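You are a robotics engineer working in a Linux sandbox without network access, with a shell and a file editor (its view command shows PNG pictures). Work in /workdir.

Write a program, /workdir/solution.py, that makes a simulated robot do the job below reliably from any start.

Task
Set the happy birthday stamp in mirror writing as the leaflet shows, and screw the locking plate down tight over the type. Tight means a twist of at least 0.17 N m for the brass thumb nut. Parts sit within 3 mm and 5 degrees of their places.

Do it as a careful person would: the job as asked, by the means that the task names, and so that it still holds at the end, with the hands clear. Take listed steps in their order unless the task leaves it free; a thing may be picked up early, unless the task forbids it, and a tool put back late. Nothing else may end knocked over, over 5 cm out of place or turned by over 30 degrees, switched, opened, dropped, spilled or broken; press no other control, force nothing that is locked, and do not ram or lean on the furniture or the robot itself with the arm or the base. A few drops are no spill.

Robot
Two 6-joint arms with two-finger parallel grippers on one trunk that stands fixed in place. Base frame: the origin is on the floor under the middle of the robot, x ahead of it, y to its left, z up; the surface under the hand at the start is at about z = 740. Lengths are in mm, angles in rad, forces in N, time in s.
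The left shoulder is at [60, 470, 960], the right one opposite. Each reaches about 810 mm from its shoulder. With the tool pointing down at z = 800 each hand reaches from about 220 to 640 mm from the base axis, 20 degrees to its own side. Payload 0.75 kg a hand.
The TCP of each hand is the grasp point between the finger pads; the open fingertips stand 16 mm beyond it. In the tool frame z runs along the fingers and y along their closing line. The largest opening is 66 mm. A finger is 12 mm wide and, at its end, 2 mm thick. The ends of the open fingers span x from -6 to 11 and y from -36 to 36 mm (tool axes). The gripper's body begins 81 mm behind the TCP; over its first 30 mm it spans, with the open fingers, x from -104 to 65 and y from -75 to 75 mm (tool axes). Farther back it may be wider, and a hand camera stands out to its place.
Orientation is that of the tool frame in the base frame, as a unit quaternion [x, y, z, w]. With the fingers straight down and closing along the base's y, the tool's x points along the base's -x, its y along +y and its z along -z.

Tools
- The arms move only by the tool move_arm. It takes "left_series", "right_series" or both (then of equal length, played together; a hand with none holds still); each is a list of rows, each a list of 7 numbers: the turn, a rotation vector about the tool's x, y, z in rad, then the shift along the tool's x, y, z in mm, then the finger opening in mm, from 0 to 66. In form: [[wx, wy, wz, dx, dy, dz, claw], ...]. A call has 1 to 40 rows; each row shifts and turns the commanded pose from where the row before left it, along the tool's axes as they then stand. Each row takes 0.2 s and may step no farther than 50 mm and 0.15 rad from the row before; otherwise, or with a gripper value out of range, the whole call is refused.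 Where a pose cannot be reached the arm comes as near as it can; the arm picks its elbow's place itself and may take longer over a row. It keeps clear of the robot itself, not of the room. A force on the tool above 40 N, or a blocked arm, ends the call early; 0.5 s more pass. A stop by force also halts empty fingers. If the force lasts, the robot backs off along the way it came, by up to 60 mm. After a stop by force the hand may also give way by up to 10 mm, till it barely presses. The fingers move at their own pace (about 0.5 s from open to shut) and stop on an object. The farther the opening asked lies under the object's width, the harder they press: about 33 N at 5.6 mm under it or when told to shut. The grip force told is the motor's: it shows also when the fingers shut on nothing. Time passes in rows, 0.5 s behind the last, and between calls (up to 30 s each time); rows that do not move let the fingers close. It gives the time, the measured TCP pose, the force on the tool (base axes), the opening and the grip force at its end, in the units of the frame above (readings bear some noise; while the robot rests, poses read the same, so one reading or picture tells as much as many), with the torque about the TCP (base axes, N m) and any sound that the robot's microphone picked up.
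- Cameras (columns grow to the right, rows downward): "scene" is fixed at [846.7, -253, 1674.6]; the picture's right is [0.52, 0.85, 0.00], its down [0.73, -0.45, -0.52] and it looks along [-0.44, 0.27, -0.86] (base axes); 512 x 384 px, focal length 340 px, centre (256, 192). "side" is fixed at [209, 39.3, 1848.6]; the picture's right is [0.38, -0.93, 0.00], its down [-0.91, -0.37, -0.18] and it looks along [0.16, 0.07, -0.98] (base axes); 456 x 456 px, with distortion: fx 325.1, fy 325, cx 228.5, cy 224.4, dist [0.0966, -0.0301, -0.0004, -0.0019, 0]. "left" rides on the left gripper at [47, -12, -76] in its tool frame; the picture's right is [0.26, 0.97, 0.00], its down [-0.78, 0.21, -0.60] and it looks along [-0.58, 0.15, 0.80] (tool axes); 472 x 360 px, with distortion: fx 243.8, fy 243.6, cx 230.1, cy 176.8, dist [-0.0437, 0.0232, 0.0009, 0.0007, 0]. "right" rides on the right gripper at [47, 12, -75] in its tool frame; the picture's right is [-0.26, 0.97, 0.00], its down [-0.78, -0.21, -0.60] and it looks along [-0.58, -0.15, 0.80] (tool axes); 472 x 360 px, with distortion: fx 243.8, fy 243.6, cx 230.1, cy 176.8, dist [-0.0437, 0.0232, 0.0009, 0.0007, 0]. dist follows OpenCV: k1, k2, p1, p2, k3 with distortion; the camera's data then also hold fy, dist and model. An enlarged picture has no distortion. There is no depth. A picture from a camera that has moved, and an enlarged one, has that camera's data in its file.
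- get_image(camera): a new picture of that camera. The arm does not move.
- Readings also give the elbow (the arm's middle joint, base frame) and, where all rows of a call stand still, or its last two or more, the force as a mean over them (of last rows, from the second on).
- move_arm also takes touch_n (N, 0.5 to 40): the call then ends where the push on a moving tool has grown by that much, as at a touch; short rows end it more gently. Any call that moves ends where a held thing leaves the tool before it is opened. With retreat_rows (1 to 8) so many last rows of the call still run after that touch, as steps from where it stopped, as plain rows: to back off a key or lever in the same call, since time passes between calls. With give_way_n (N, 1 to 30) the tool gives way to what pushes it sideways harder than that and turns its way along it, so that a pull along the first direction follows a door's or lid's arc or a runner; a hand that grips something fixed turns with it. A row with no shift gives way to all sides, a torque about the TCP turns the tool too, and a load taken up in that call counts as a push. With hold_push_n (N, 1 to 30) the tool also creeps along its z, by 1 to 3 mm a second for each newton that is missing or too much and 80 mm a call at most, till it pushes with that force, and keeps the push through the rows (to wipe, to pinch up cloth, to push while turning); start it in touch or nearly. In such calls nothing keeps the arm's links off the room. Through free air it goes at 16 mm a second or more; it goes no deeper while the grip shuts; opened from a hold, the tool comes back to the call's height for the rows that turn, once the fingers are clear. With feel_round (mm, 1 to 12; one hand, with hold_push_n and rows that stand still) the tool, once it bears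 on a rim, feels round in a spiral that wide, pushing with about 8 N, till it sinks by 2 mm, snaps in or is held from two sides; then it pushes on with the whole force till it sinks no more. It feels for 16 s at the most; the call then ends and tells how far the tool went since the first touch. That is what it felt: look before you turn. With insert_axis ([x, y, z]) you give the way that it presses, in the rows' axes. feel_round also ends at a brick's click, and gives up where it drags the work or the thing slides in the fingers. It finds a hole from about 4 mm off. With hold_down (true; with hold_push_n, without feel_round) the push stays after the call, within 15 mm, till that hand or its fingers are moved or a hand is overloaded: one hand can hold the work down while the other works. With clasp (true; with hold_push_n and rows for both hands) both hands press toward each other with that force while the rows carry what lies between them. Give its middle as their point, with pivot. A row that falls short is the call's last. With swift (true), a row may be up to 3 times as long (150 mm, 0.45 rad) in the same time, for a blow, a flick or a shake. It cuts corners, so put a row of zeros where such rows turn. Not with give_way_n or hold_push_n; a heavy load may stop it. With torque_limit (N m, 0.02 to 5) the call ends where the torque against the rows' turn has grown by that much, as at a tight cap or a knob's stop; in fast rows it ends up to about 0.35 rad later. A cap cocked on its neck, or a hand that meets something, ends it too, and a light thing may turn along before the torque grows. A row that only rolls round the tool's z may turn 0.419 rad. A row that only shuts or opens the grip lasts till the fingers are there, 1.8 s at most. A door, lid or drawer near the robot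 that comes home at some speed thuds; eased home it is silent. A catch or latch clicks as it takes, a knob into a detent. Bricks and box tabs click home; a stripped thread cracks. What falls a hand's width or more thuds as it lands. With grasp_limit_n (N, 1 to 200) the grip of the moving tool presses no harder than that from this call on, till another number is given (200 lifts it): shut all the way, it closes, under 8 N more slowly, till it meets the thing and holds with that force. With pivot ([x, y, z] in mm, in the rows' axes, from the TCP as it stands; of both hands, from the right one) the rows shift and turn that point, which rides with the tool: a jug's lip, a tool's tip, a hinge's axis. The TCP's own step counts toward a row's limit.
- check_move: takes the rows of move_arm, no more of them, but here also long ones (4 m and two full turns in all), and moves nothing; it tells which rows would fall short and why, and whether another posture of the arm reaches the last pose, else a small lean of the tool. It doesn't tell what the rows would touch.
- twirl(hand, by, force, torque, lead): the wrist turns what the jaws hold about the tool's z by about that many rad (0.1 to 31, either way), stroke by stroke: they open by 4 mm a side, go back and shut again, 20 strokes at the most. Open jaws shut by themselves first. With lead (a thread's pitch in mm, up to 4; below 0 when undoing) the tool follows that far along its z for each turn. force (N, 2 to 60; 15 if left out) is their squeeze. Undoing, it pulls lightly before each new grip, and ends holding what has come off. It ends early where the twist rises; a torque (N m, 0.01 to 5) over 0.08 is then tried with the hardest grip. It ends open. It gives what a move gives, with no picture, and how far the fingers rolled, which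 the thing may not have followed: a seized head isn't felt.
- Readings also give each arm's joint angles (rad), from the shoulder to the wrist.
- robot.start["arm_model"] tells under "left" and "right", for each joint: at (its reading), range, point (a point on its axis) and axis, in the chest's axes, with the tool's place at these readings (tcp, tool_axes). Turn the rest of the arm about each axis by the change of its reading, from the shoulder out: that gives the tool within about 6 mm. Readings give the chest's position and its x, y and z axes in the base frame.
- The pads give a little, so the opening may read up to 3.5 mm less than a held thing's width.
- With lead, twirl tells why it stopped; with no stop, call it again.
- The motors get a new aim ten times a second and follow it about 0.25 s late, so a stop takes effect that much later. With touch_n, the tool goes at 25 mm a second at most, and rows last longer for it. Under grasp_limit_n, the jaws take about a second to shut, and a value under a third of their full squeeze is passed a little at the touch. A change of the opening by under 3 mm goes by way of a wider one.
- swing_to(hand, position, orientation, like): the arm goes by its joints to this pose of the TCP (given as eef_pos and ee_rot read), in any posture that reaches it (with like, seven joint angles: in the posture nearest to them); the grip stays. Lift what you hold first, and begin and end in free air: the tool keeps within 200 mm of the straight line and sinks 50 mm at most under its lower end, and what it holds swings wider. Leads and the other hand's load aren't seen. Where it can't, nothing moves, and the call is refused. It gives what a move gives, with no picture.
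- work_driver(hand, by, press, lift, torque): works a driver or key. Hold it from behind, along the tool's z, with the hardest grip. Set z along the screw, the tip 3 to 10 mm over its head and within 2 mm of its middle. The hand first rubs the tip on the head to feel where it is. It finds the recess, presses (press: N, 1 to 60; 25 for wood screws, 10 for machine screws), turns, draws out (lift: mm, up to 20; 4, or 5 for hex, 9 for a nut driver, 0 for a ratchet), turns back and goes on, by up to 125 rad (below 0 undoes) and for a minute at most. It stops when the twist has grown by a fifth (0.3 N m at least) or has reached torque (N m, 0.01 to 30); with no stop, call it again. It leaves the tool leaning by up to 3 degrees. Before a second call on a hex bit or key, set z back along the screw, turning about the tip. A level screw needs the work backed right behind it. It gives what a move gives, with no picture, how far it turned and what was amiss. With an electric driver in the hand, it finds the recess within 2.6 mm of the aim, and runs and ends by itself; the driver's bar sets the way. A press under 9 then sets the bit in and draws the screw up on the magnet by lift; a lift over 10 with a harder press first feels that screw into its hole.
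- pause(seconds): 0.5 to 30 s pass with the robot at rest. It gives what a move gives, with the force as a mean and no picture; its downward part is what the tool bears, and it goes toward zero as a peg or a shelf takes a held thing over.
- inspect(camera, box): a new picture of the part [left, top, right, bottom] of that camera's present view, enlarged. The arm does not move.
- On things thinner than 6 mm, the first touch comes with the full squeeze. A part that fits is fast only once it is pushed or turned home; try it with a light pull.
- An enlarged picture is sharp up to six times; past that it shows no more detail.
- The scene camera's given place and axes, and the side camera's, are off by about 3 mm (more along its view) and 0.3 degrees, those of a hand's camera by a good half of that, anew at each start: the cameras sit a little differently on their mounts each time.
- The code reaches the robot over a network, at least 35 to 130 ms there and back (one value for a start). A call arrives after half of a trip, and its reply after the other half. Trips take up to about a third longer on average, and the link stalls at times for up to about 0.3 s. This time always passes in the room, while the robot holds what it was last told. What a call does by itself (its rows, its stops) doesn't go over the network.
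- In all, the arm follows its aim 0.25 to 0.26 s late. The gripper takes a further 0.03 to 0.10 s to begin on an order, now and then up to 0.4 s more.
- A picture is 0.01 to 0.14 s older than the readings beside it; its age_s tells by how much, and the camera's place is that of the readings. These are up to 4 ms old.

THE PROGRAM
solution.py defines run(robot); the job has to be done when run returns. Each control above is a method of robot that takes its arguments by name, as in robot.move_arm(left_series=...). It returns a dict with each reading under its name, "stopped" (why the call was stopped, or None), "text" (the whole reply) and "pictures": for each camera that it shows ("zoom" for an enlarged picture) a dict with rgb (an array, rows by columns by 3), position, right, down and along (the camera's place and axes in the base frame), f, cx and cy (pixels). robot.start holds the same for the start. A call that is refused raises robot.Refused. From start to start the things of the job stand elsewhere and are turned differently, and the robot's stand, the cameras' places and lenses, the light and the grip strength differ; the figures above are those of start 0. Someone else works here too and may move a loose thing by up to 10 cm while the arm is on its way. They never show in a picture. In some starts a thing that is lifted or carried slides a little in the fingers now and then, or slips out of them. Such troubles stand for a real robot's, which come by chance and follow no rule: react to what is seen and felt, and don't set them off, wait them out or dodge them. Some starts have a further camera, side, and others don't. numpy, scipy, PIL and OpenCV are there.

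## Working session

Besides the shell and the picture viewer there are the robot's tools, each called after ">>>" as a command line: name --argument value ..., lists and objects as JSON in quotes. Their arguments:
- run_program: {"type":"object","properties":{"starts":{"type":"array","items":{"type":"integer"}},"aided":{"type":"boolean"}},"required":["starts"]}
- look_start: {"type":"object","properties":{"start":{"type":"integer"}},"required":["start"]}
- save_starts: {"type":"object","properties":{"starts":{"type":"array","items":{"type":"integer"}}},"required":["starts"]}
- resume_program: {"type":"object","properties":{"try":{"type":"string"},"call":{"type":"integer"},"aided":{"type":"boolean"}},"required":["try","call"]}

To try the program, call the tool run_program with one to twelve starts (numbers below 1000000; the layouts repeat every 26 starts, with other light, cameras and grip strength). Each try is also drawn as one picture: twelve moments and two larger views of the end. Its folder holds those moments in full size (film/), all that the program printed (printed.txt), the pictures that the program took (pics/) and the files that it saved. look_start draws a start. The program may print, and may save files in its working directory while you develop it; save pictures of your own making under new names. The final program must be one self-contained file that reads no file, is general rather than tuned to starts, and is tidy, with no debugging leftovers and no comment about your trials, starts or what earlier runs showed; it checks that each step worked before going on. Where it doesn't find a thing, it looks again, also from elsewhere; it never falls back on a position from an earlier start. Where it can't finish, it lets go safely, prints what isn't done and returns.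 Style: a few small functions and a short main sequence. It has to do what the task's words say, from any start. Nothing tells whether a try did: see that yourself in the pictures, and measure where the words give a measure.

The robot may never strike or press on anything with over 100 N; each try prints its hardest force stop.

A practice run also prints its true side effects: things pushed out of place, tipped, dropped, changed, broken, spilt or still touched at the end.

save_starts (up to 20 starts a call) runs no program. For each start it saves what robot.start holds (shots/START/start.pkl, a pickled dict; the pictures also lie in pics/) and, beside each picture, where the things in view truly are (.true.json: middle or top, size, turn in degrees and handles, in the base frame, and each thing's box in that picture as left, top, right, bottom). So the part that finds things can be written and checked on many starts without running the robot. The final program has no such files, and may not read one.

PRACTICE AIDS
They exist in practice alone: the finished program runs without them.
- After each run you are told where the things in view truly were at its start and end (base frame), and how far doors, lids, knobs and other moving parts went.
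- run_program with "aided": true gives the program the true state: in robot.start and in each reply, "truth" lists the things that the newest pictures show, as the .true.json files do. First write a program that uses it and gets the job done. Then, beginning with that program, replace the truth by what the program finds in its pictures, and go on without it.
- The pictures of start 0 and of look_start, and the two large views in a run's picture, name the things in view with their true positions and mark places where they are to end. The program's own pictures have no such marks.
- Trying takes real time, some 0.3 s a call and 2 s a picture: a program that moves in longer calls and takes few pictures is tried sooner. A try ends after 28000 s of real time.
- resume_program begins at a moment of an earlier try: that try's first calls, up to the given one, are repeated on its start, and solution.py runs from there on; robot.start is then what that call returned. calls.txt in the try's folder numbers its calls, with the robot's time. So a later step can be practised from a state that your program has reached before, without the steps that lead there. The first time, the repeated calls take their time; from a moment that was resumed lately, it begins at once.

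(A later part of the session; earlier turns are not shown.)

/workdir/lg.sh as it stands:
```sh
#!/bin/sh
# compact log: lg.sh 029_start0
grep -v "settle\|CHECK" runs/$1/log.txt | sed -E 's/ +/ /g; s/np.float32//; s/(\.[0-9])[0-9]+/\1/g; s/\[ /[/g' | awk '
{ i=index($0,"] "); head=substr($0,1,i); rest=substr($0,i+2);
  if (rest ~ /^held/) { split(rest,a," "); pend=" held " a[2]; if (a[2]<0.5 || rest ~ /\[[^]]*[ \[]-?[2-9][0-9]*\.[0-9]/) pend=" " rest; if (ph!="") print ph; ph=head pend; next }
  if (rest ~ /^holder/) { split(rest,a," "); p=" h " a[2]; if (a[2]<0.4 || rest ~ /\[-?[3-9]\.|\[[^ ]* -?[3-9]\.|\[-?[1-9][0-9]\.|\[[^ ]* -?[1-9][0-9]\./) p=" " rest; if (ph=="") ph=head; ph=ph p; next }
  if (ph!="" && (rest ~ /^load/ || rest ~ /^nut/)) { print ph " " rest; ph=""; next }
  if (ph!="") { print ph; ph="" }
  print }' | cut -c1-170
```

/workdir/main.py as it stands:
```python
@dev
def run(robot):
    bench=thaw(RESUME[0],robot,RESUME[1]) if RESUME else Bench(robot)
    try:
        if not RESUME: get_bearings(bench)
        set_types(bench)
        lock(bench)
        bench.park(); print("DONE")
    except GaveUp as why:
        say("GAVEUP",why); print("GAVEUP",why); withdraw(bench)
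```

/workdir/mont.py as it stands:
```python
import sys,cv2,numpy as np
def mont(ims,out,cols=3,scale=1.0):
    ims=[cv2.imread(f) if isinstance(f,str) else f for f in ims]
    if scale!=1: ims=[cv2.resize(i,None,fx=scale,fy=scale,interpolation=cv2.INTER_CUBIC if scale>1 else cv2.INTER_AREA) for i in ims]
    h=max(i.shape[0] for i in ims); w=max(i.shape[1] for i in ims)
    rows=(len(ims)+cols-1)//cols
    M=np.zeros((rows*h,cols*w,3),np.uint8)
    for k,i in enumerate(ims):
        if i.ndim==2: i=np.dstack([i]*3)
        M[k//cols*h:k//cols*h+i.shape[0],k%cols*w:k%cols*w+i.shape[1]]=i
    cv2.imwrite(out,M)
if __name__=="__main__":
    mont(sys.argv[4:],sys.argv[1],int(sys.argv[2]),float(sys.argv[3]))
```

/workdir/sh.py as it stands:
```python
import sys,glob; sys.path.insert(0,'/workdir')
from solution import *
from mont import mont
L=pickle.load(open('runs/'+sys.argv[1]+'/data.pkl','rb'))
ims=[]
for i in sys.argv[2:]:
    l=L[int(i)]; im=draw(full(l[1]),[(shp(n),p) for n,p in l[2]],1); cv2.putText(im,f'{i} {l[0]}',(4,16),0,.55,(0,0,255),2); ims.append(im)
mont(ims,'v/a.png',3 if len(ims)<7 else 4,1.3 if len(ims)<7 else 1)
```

View /workdir/v/a.png

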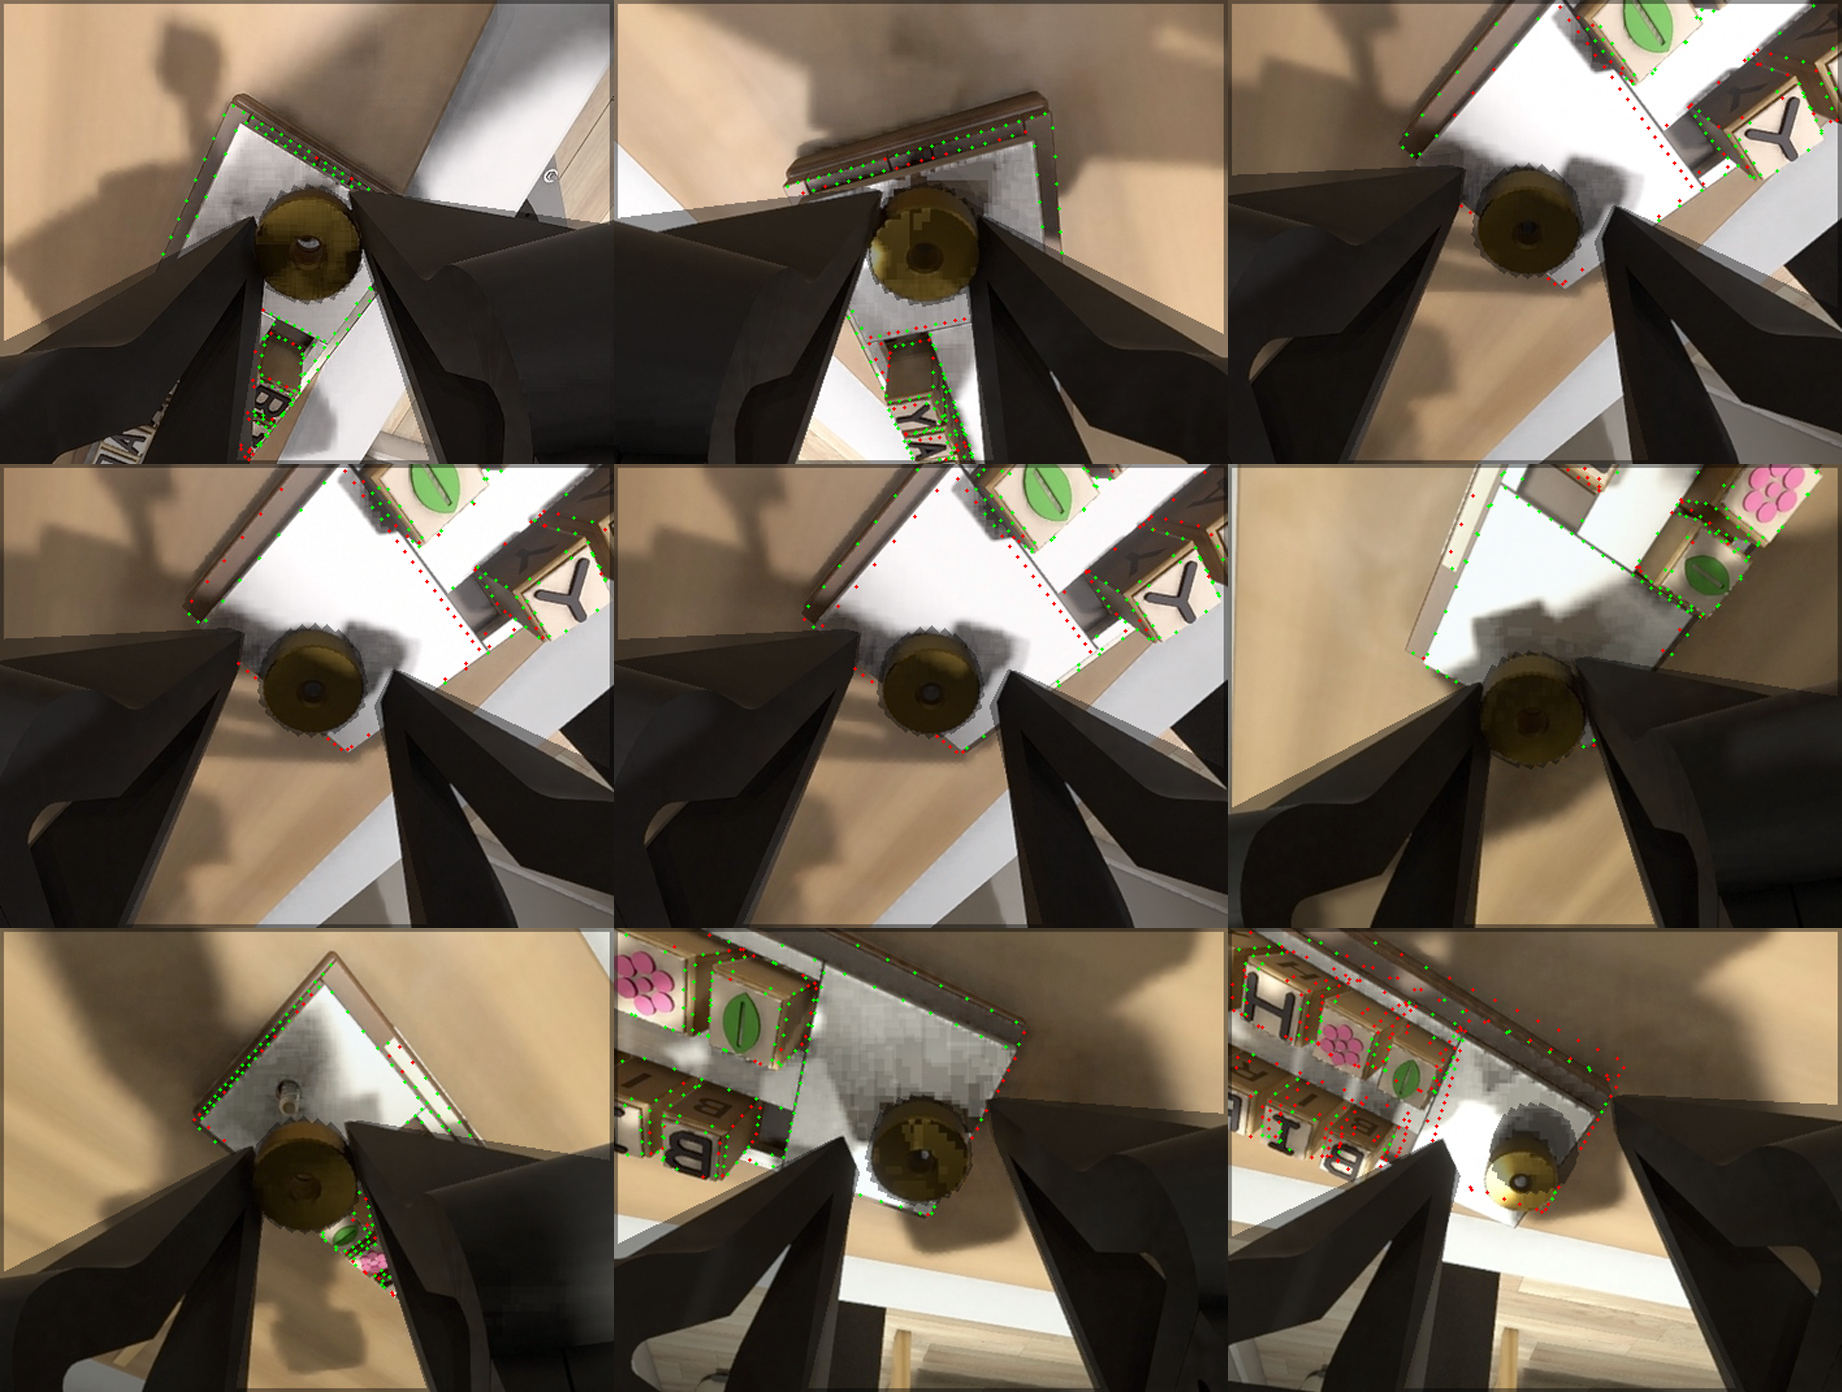

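```bash
cd /workdir; python sh.py 030_start19 184 185 186 187 188 205; grep -n "t100[0-9]\|t101[0-3]" runs/030_start19/log.txt | cut -c1-160; sed -n 538,548p runs/030_start19/calls.txt | cut -c1-260
```

```text
420:[187 t1003 c540]   settle [-0.83 -0.11  0.29]
421:[187 t1003 c541]   holder 0.63 [ 0.07  0.26 -0.44 -0.23  0.19 -0.11]
422:[188 t1003 c541]   nut 0.49 [112.28  -0.91  26.37   0.25   0.31   0.11] [-0.85 -0.36 19.16]
423:[188 t1009 c543]   stroke 2.75 23.60 0.01
424:[188 t1013 c545]   holder 0.22 [  6.89 -21.18   0.24   0.08  -0.23   7.29]
425:[189 t1013 c545]   nut 0.12 [111.8    0.79  25.77  -0.04  -0.06   0.  ] [-2.04 -6.83 15.56]
538 1000.5 s move_arm
539 1001.9 s move_arm
540 1003.4 s move_arm
541 1003.5 s inspect
542 1005.0 s move_arm
543 1009.0 s move_arm
544 1012.8 s move_arm
545 1013.0 s inspect
546 1015.3 s move_arm
547 1016.7 s move_arm
548 1016.8 s inspect
```

View /workdir/v/a.png

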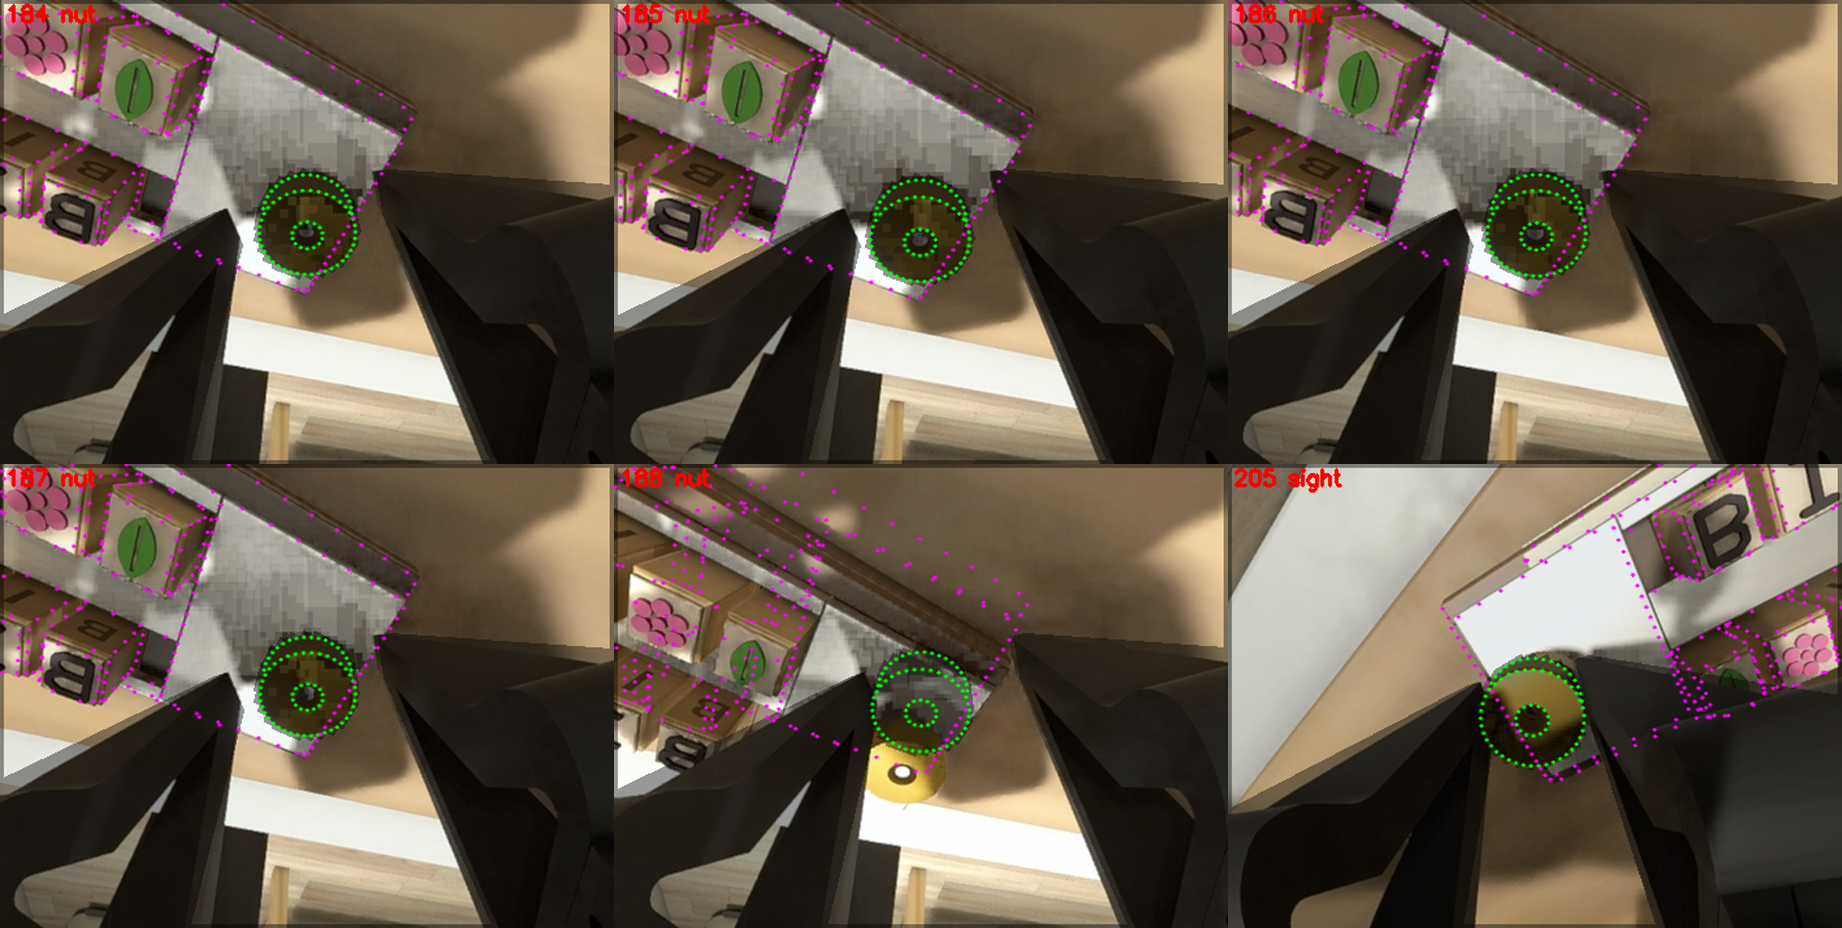

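```bash
cd /workdir; ./lg.sh 030_start15 | grep -B9 -m1 "plan plate"; ./lg.sh 030_start1 | grep -B9 -m1 "plan plate"; for s in 0 1 15 19 7 12; do echo "== $s: $(grep -c 'plan ' runs/030_start$s/log.txt) plans, $(grep -c ' SET' runs/030_start$s/log.txt) SET, $(grep -c 'missed' runs/030_start$s/log.txt) missed, $(grep -c 'look round' runs/030_start$s/log.txt) looks, $(grep -c GONE runs/030_start$s/log.txt) gone"; grep "survey\|fixed\|cal " runs/030_start$s/log.txt | cut -c1-150| sed -E 's/ +/ /g'; done; ./lg.sh 030_start12 | grep -n "look round\|missed\|GONE\|stopped" | head
```

```text
[160 t857 c457] held 0.7 h 0.7 load [-4.1 -0.5 46.1 -0.0 -0.3 0.0]
[161 t860 c459] held 0.6 h 0.5 load [-1.2 -0.0 10.0 0.0 -0.1 -0.2 ]
[162 t865 c461] held 0.6 h 0.5 load [0.3 -0.3 0.0 0.3 -0.2 -0.0]
[163 t869 c464] h 0.7
[164 t869 c464] SET Y 0.5 [0.2 -0.3 -0.1 0.1 -0.0 1.3] 0.8 Y
[164 t879 c467] h 0.6
[164 t884 c470] stud right 4.7 0.4 26
[164 t891 c474] holder 0.6 [-16.1 3.6 0.4 -0.2 0.4 2.0]
[165 t900 c477] locate holder 0.7 [434.2 104.8 749.2 -0.0 0. 73.3]
[165 t900 c477] plan plate [586. -13. 759.] right 23.8 False tilt 23.2 358
[162 t836 c450] held 0.7
[163 t839 c452] held 0.6 h 0.6 load [-1.5 -2.0 41.6 -0.3 0.5 -0.1]
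[164 t842 c454] held 0.6 h 0.6 load [-1.1 -1.1 10.6 -0.2 -0.1 -0.6]
[165 t847 c456] held 0.6 h 0.6 load [-0.5 0.5 -0.1 -0.2 -0.5 0.0]
[166 t851 c459] h 0.6
[167 t851 c459] SET Y 0.7 [-0.5 0.4 0.4 -0.2 0.5 0.6] 0.7 Y
[167 t860 c462] holder 0.6 [1.6 3.0 0.0 0.1 -0.0 0.2]
[167 t866 c465] stud right 4.7 0.2 156
[167 t871 c469] holder 0.5 [5.4 -3.0 0.2 -0.0 -0.0 1.5]
[167 t871 c469] plan plate [644. 33. 759.] left 33.2 False tilt 32.1 327
== 0: 16 plans, 8 SET, 0 missed, 4 looks, 1 gone
[4 t9 c8] fixed [ 0.7 407.97 -14.54] [ 0.84 541.07 -18.55] [ 0.81 440.03 -18.1 ] [ 0.86 637.96 30.25]
[16 t105 c34] cal [413.1 -15.95 749. 0. 0. -90.32] [0.46 0.46 0.22 0.21 0.28 0.17] 12
[40 t212 c83] survey 20 plate[546, -20, 759] Y[283, -337, 761] A[707, -247, 755] B[506, -263, 760] Y[324, -293, 766] P[342, -136, 764] P[289, -75, 765
== 1: 32 plans, 19 SET, 0 missed, 0 looks, 0 gone
[4 t8 c8] fixed [ 0.69 514.04 40.58] [ 0.83 644.08 36.12] [ 0.84 542.51 37. ] [ 0.86 754.01 -8.06]
[16 t108 c34] cal [513.79 37.06 749. 0. 0. -89.82] [0.49 0.35 0.59 0.17 0.31 0.12] 12
[40 t201 c84] survey 20 plate[644, 33, 759] nut[461, -280, 742] B[619, -346, 753] A[574, -248, 765] I[643, -236, 765] T[405, -232, 760] H[434, -114, 7
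== 15: 28 plans, 18 SET, 1 missed, 0 looks, 0 gone
[4 t8 c8] fixed [ 0.73 484.13 100.06] [ 0.83 589.45 -10.46] [ 0.85 490.43 -14.99] [ 0.86 678.12 -93.49]
[16 t100 c34] cal [481.09 97.92 749. 0. 0. 88.71] [0.37 0.32 0.38 0.16 0.23 0.26] 12
[40 t186 c84] survey 20 plate[586, -13, 759] None[378, -394, 750] I[430, -350, 767] nut[495, -366, 742] H[570, -326, 768] B[616, -273, 761] Y[631, -19
== 19: 29 plans, 18 SET, 0 missed, 1 looks, 0 gone
[4 t9 c8] fixed [ 0.71 459.75 76.57] [ 0.83 591.46 90.2 ] [ 0.88 487.96 74.33] [ 0.9 715.33 68.09]
[16 t106 c34] cal [455.88 89.59 749. 0. 0. -89.75] [0.35 0.4 0.48 0.1 0.18 0.23] 12
[40 t205 c84] survey 21 plate[588, 103, 759] Y[395, -239, 764] nut[573, -227, 743] Y[561, -141, 767] H[610, -111, 762] I[606, -152, 765] T[478, -137, 
== 7: 28 plans, 18 SET, 0 missed, 0 looks, 0 gone
[4 t9 c8] fixed [ 0.6 397.08 -38.51] [ 0.86 589.71 -17.52] [ 0.84 488.07 -17.8 ] [ 0.83 701.13 -16.51]
[16 t104 c34] cal [ 394.9 -34.95 749. 0. 0. -100.6 ] [0.44 0.47 0.47 0.24 0.31 0.2 ] 12
[40 t195 c83] survey 20 plate[588, -14, 759] Y[354, -397, 761] B[448, -338, 767] H[502, -389, 753] A[535, -337, 767] P[546, -193, 763] nut[590, -169, 
== 12: 47 plans, 17 SET, 0 missed, 4 looks, 1 gone
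[4 t8 c8] fixed [ 0.59 415.55 -33.5 ] [ 0.83 590.2 -11.99] [ 0.77 488.85 -11.69] [ 0.86 680.63 -37.56]
[16 t114 c35] cal [419.37 -38.49 749. 0. 0. -40.84] [0.63 0.43 0.36 0.19 0.42 0.27] 12
[40 t225 c85] survey 20 plate[594, -17, 759] Y[315, -348, 757] Y[627, -184, 768] P[608, -240, 767] A[632, -287, 768] nut[589, -179, 748] H[516, -279, 
106:[109 t600 c284] look round visit
122:[122 t661 c310] look round visit
133:[128 t706 c329] look round visit
154:[143 t788 c358] look round visit
274:[234 t1259 c603] stopped stopped in row 12 (left hand): the force on the tool passed its limit at 42 N (the readings are from after the stop); the commanded pose is now t
340:[281 t1570 c752] stopped stopped in row 5 (left hand): the held thing left the tool; the commanded pose is now the measured one
341:[281 t1571 c754] GONE 0.0
```

```bash
cd /workdir; ./lg.sh 030_start12 | sed -n '104,160p' | cut -c1-130; grep survey runs/030_start12/log.txt; grep survey runs/030_start19/log.txt
```

```text
[108 t600 c284] h 0.6
[109 t600 c284] SET flower 0.6 [0.8 -0.2 1.2 -0.5 0.3 -0.6] 0.8 flower
[109 t600 c284] look round visit
[109 t603 c285] resync [3.8 0.2 42.5 -4.2 -19.4 -3.6]
[110 t604 c287] plan leaf [423. 73. 764.] left 1.4 True tilt 0.1 220
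[111 t608 c289] hover 0.6 [-0.7 1.3 -0.3 -0.0 -0.1 -0.4]
[111 t614 c294] held 0.6
[112 t619 c296] held 0.6 h 0.7 load [-4.6 0.8 44.2 0.3 0.2 -0.1]
[113 t622 c298] held 0.6 h 0.7 load [-3.1 -0.4 9.2 0.1 0.6 -0.5]
[114 t626 c300] held 0.6 h 0.7 load [0.2 -0. -0.0 0.1 0.5 0.4]
[115 t629 c303] h 0.6
[116 t629 c303] SET leaf 0.6 [-0.4 0.1 0.9 0.1 0.1 0.6] 0.8 leaf
[116 t629 c303] plan T [494. -339. 766.] right 0.5 True tilt 1.0 219
[117 t640 c306] hover 0.3 [1.6 2.1 0.3 -0.5 -0.0 -1.5]
[118 t640 c306] plan None [494. -341. 765.] right 8.4 False tilt 15.9 210
[119 t651 c308] hover 0.2 [-1.5 0.0 1.9 0.6 1.6 -2.8]
[120 t651 c308] plan T [494. -342. 767.] right 0.5 True tilt 0.6 219
[121 t661 c310] hover 0.3 [-0.8 -0.4 -0.9 -0.2 0.8 0.9]
[122 t661 c310] look round visit
[123 t671 c312] plan None [495. -340. 760.] right 31.4 False tilt 49.5 160
[124 t682 c314] hover 0.4 [1.3 -3.5 -8.3 -0.3 0.9 3.5]
[124 t689 c320] held 0.3 [-0.1 1.4 -0.2 0.2 0.2 0.1] 13.4
[125 t689 c320] rest 0 2.3
[125 t694 c322] held 0.3 [0.4 -0.0 0.5 -0.1 -0. 0.0] 13.4
[125 t694 c322] rest 0 2.3
[125 t696 c323] put [-1. 1.2 2.1 -0.8 -0.4 0.0]
[126 t700 c327] hover 0.4 [0.1 -3.2 1.5 1.8 -1.3 4.2]
[126 t700 c327] plan None [393. -258. 754.] right 17.4 False tilt 50.0 137
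[127 t706 c329] hover 0.1 [2.8 0.2 0.2 -0.5 -4.0 -0.1]
[128 t706 c329] look round visit
[129 t712 c331] plan None [392. -253. 761.] right 28.6 False tilt 38.0 22
[130 t721 c333] hover 0.5 [-2.0 -7.7 -3.0 -0.4 0.1 -0.3]
[130 t729 c339] held 0.2 [-0.3 0.8 -0.0 0.0 -0.2 -0.1 ] 12.9
[131 t729 c339] rest 0 4.1
[131 t734 c341] held 0.6 [-0.6 1.8 -3.0 -3.1 0.0 -0.6] 12.8
[131 t734 c341] rest 0 3.7
[131 t736 c342] put [0.2 -1.1 1.4 -1.0 0. -0.0]
[132 t741 c346] hover 0.5 [-0.6 -2.6 0.2 2.3 0.4 -0.1]
[132 t741 c346] plan None [394. -254. 765.] right 8.0 False tilt 2.3 39
[133 t745 c348] hover 0.4 [3.2 6.1 -1.2 -2.3 -0.1 1.2]
[133 t745 c348] plan T [390. -260. 764.] right 0.4 True tilt 0.2 219
[134 t750 c350] hover 0.3 [0.0 0.3 1.3 -0.1 -0.0 -1.4]
[135 t750 c350] plan T [390. -261. 765.] right 0.4 True tilt 0.2 219
[136 t759 c352] hover 0.3 [-0. -0.9 -0.5 -0.1 0.7 0.2]
[137 t759 c352] plan T [390. -260. 765.] right 0.4 True tilt 0.8 219
[138 t768 c354] hover 0.3 [0.2 0.7 0.2 0.0 -0.8 0.0]
[139 t768 c354] plan T [390. -261. 765.] right 0.4 True tilt 0.1 219
[140 t778 c356] hover 0.3 [-0.6 0.2 1.1 0.0 0.2 -0.7]
[141 t778 c356] plan T [390. -261. 766.] right 0.4 True tilt 0.2 219
[142 t788 c358] hover 0.3 [-0.9 -0.2 1.4 -0.3 0.9 -0.2]
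[143 t788 c358] look round visit
[144 t802 c360] plan T [390. -259. 759.] right 0.4 True tilt 0.3 219
[145 t814 c362] hover 0.4 [-0.9 1.7 6.7 -0.5 0.1 -2.5]
[145 t818 c366] held 0.5
[146 t826 c368] held 0.5 h 0.6 load [-1.3 -1.3 44.9 0.0 0. -0.3]
[147 t829 c370] held 0.4 [0.0 0.0 0.0 0.1 -0.0 -0.0] 13.8 h 0.6 load [0.6 0.1 9.7 0.1 0.0 -0.4]
[148 t834 c372] held 0.5 h 0.6 load [-0.0 0.3 0.6 -0.0 0.4 0.2]
[40 t225 c85] survey 20 plate[594, -17, 759] Y[315, -348, 757] Y[627, -184, 768] P[608, -240, 767] A[632, -287, 768] nut[589, -179, 748] H[516, -279, 768] T[494, -339, 766] B[330, -259, 767] I[393, -193, 769] A[428, 315, 764] P[514, 317, 763] H[590, 293, 763] D[564, 335, 754] R[639, 153, 763] leaf[592, 139, 764] flower[636, 245, 762] nut[477, 178, 742] leaf[341, 192, 764] flower[389, 167, 764]
[40 t205 c84] survey 21 plate[588, 103, 759] Y[395, -239, 764] nut[573, -227, 743] Y[561, -141, 767] H[610, -111, 762] I[606, -152, 765] T[478, -137, 762] P[404, -140, 765] flower[294, 58, 759] A[353, 57, 764] B[522, 46, 765] A[382, 422, 765] D[515, 481, 758] P[652, 461, 754] leaf[555, 392, 763] leaf[551, 322, 764] H[621, 389, 764] nut[529, 251, 743] flower[393, 131, 764] None[299, 71, 766] R[529, 165, 764]
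```

```bash
cd /workdir; wc -l src/*.py dbg.py main.py; cat src/a_geom.py src/d_arm.py
```

```text
   55 src/a_geom.py
  259 src/b_vision.py
   59 src/c_things.py
  188 src/d_arm.py
   83 src/e_calib.py
   57 src/f_find.py
  195 src/g_world.py
  158 src/h_plan.py
  359 src/i_skills.py
  171 src/j_main.py
   55 dbg.py
   10 main.py
 1649 total
import contextlib
import itertools

import cv2
import numpy as np
from scipy.optimize import least_squares
from scipy.spatial.transform import Rotation

X, Y, Z = np.eye(3)
DOWN = np.diag([-1.0, 1.0, -1.0])
rad, norm = np.radians, np.linalg.norm


# ---------------------------------------------------------------- poses (4 x 4, mm)

def rot(vector):
    return cv2.Rodrigues(np.asarray(vector, float))[0]


def frame(turn=np.eye(3), place=(0, 0, 0)):
    pose = np.eye(4)
    pose[:3, :3], pose[:3, 3] = turn, place
    return pose


def shift(*place):
    return frame(place=place)


def spin(vector):
    return frame(rot(vector))


def inv(pose):
    return frame(pose[:3, :3].T, -pose[:3, :3].T @ pose[:3, 3])


def apply(pose, points):
    return np.asarray(points, float) @ pose[:3, :3].T + pose[:3, 3]


def twist(step):
    return frame(rot(step[3:]), step[:3])


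def untwist(pose):
    turn = pose[:3, :3]
    sine = (turn - turn.T)[[2, 0, 1], [1, 2, 0]] / 2
    angle = np.arctan2(norm(sine), (np.trace(turn) - 1) / 2)
    vector = sine / np.sinc(angle / np.pi) if angle < 3 else cv2.Rodrigues(turn.copy())[0].ravel()
    return np.r_[pose[:3, 3], vector]


def heading(pose):
    return np.arctan2(pose[1, 0], pose[0, 0])


# ---------------------------------------------------------------- the arms

JOINTS = [0, 1, 3, 4, 5, 6]
LINKS = np.array([(0, 0, 0), (59.55, 0, 300), (0, 0, 300), (0, 0, 0), (0, 0, 0), (0, 0, 199.7)])
SAG = np.array([0, 4.1, 3, 12, 8, 0]) * 1e-5           # rad per mm of the hand's lever
STRAIGHTEST = 0.375                                    # the least elbow reading that the arm follows well
FRICTION = np.array([4.7, 11.6, 6.7, 1.3, 1.2, 6.5]) * 1e-3


def quaternion(pose):
    vector = untwist(pose)[3:]
    return [*map(float, vector * np.sinc(norm(vector) / 2 / np.pi) / 2), float(np.cos(norm(vector) / 2))]


class Arm:
    """One arm. Poses are true ones: `offset` and `mount` hold what calibration found."""

    def __init__(self, robot, name):
        model = robot.start["arm_model"][name]
        self.robot, self.name, self.side = robot, name, 1 if name == "right" else -1
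        self.shoulder = np.add(model["point"][1], np.round(robot.start["chest position"]))
        self.limits = np.array(model["range"])[JOINTS].T
        self.offset, self.way, self.claw, self.parked = np.zeros(6), np.zeros(6), 66, False
        self.read(robot.start)
        self.aim, self.lens = self.joints, robot.start["pictures"][name]
        self.mount = self.nominal_mount = inv(self.pose) @ camera_pose(self.lens)
        self.normal = np.tile(np.eye(2) * 2, (6, 1, 1))
        self.moment = 2 * np.c_[SAG * 300, FRICTION]

    def read(self, reply):
        self.joints = np.array(reply[self.name + "_joint angles"])[JOINTS]
        self.gap, self.pose = reply[self.name + "_finger_gap"], self.chain(self.joints + self.offset)[0]
        self.torque = -self.chain(self.joints)[0][:3, 2] @ reply[self.name + "_wrist_torque"]
        return reply

    def chain(self, joints):
        """The tool's pose, and each joint's axis and place."""
        turn, place, axes, places = np.eye(3), self.shoulder, [], []
        for angle, axis, link in zip(joints, (Z * self.side, Y, Y, Z * self.side, Y, Z * self.side), LINKS):
            axes.append(turn @ axis)
            places.append(place)
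            turn = turn @ rot(axis * angle)
            place = place + turn @ link
        return frame(turn, place), np.array(axes), np.array(places)

    def solutions(self, poses):
        """The joint readings for many tool poses, and the room left: mm of reach, or centiradians of a joint."""
        wrist, upper = poses[:, :3, 3] - LINKS[5, 2] * poses[:, :3, 2] - self.shoulder, norm(LINKS[1])
        span, crook = norm(wrist, axis=1), np.arctan2(LINKS[1, 0], LINKS[1, 2])
        reach = norm(upper * Z + rot(Y * (STRAIGHTEST + self.offset[2] - crook)) @ LINKS[2])
        waist, bend = np.arctan2(wrist[:, 1], wrist[:, 0]), np.arccos((np.minimum(span, reach) ** 2 - upper ** 2 - 9e4) / (600 * upper))
        lift = np.arccos(wrist[:, 2] / span) - np.arctan2(300 * np.sin(bend), upper + 300 * np.cos(bend))
        hand = Rotation.from_euler("ZY", np.c_[waist, lift + bend]).inv().as_matrix() @ poses[:, :3, :3]
        joints = np.c_[self.side * waist, lift - crook, bend + crook, self.side * np.arctan2(hand[:, 1, 2], hand[:, 0, 2]),
                       np.arccos(hand[:, 2, 2]), self.side * np.arctan2(hand[:, 2, 1], -hand[:, 2, 0])] - self.offset
        angles = np.c_[joints - self.limits[0], self.limits[1] - joints, 1.8 - abs(joints[:, 3]), joints[:, 4] - 0.25]
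        return joints, np.c_[reach - span, span - 130, 100 * angles - 3].min(1)

    def solve(self, pose, margin=1):
        joints, room = self.solutions(pose[None])
        return joints[0] if room[0] > margin else None

    def drag(self, joints):
        """What pulls each joint off its aim: the hand's lever and the way it last turned."""
        pose, axes, places = self.chain(joints)
        return np.c_[np.cross(axes, apply(pose, -110 * Z) - places)[:, 2] / 300, self.way]

    def gains(self):
        return np.linalg.solve(self.normal, self.moment[..., None])[..., 0]

    def play(self, aims, claw=None, **options):
        """Sends joint aims as rows, one row each unless it is too long."""
        self.claw, self.parked, rows = self.claw if claw is None else float(claw), False, []
        for start, end in zip([self.aim, *aims], aims):
            step = untwist(inv(self.chain(start)[0]) @ self.chain(end)[0])
            n = 1 + int(max(norm(step[:3]) / 48, norm(step[3:]) / (0.145 if any((end - start)[:5]) else 0.41)))
            rows += [[*(np.r_[step[3:], rot(-step[3:] * k / n) @ step[:3]] / n).round(7).tolist(), self.claw] for k in range(n)]
        self.aim = aims[-1]
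        for i in range(0, len(rows), 40):
            reply = self.read(self.robot.move_arm(**{self.name + "_series": rows[i:i + 40]}, **options))
            if reply["stopped"]:
                say("stopped", reply["stopped"])
                self.way = np.zeros(6)
                self.aim = self.joints + (self.drag(self.joints) * self.gains()).sum(1)
                self.resync()
                break
        return reply

    def follow(self, path, claw=None, pace=40, **options):
        """Goes through joint readings, easing out, with aims that allow for sag and friction."""
        path = np.array([self.joints, *path])
        fine = np.concatenate([np.linspace(a, b, 4, endpoint=False) for a, b in zip(path, path[1:])] + [path[-1:]])
        poses = [self.chain(joints)[0] for joints in fine]
        steps = np.array([untwist(inv(a) @ b) for a, b in zip(poses, poses[1:])])
        rows = np.r_[0, np.cumsum(np.maximum(norm(steps[:, :3], axis=1) / pace, norm(steps[:, 3:], axis=1) / 0.125))]
        ease = min(1, rows[-1]) * np.array([0.4, 0.1, 0])
        marks = np.r_[np.linspace(0, max(rows[-1] - 1, 0), int(np.ceil(rows[-1])))[1:], rows[-1] - ease]
        gains, anchor, aims = self.gains(), self.joints.copy(), []
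        for joints in np.array([np.interp(marks, rows, column) for column in fine.T]).T:
            turning = abs(joints - anchor) > 0.002
            self.way[turning], anchor[turning] = np.sign(joints - anchor)[turning], joints[turning]
            if not aims:
                aims.append(self.joints + (self.drag(self.joints) * gains).sum(1))
            aims.append(joints + (self.drag(joints) * gains).sum(1))
        reply = self.play(aims, claw, **options)
        if not reply["stopped"] and pace >= 40 and abs(self.joints - path[-1]).max() > 0.022:
            say("resync", (self.joints - path[-1]) * 1e3)
            self.resync()
        elif not reply["stopped"] and pace >= 40:
            drag = self.drag(self.joints) * (abs(path[-1] - path[-2]) > 0.01)[:, None]
            self.normal += drag[:, :, None] * drag[:, None]
            self.moment += drag * (self.aim - self.joints)[:, None]
        return reply

    def straight(self, start, end):
        """Joint readings along the straight line between two tool poses, as far as it is in reach."""
        step = untwist(inv(start) @ end)
        n = 1 + int(max(norm(step[:3]) / 12, norm(step[3:]) / 0.1))
        joints, room = self.solutions(np.array([start @ twist(step * k / n) for k in range(1, n + 1)]))
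        return list(joints[room > -8]) or [self.joints]

    def line(self, pose, claw=None, pace=15, **options):
        return self.follow(self.straight(self.pose, pose), claw, pace, **options)

    def rates(self, point):
        """How a point on the tool shifts and turns with each joint."""
        _, axes, places = self.chain(self.joints + self.offset)
        return np.c_[np.cross(axes, point - places), axes].T

    def trim(self, point, step, turn=0.0, sink=0.0):
        """Joint changes that move a point on the tool sideways and turn it, by the wrist, and sink it, by the shoulder."""
        rates, change = self.rates(point), np.zeros(6)
        change[1] = -sink / rates[2, 1]
        change[3:] = np.linalg.solve(rates[[0, 1, 5], 3:], np.r_[step[:2], turn] - rates[[0, 1, 5], 1] * change[1])
        return np.clip(change, -0.08, 0.08)

    def wiggle_down(self, point, miss, turn, depth, radius, sway):
        """Moves a point on the tool by `miss`, then presses it `depth` deeper while the wrist circles for the opening."""
        start = self.aim + self.trim(point, miss, turn, -miss[2])
        start[1] += (1 - self.way[1]) * self.gains()[1, 1]
        self.way[1], sink, aims = 1, self.trim(point, 0 * X, 0, depth), [(self.aim + start) / 2, start]
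        for k in range(15):
            size, share = min(1, (k + 2) / 8, (14 - k) / 2), np.full(6, k / 14)
            share[1] = min(1, (k + 1) * 1.7 / depth)
            aims.append(start + sink * share + size * self.trim(point, rot(Z * k * 1.05) @ X * radius, sway * np.sin(k * 1.7)))
        return self.play(aims)

    def rolled(self):
        return self.aim[5] * self.side

    def roll(self, angle, step, claw, **options):
        """Sets the fingers, then turns the last joint alone to `angle`, counted clockwise from above."""
        change = (angle - self.rolled()) * self.side
        turns = np.linspace(0, change, 1 + int(np.ceil(abs(change) / step)))
        return self.play([self.aim + np.eye(6)[5] * turn for turn in turns], claw, **options)

    def resync(self):
        """Sets the commanded pose anew, as rows only tell its changes."""
        pose, like = self.chain(self.aim)[0], np.insert(self.aim, 2, 0).tolist()
        with contextlib.suppress(self.robot.Refused):
            self.read(self.robot.swing_to(hand=self.name, position=pose[:3, 3].tolist(), orientation=quaternion(pose), like=like))

    def grip(self, claw, **options):
        return self.play([self.aim] * 2, claw, **options)

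    def look(self, point, zoom):
        """An enlarged picture round a point, with the fingers masked."""
        camera = self.pose @ self.mount
        reply = self.robot.inspect(camera=self.name, box=zoom_box(self.lens, camera, point, zoom))
        view = View(reply["pictures"]["zoom"], camera)
        for side, part in itertools.product((1, -1), FINGER):
            view.hide(apply(self.pose, (part + Y * (self.gap / 2 + 0.3)) * [1, side, 1]))
        return view

    def vantage(self, point, distance, yaw=0.0):
        """The steepest pose in reach from which the camera sees a point above the fingers."""
        home = np.cross(Z, self.shoulder - point)
        for lean in rad(np.arange(0, 70, 5)):
            turn = rot(home / norm(home) * lean) @ rot(Z * yaw) @ np.array([Y, X, -Z])
            pose = frame(turn, point) @ shift(0, 0, -distance) @ spin(-0.4 * X) @ inv(self.mount)
            if self.solve(pose, 8) is not None:
                return pose
        return None

    def home(self):
        return frame(DOWN, self.shoulder + [200, -40 * self.side, 40])
```

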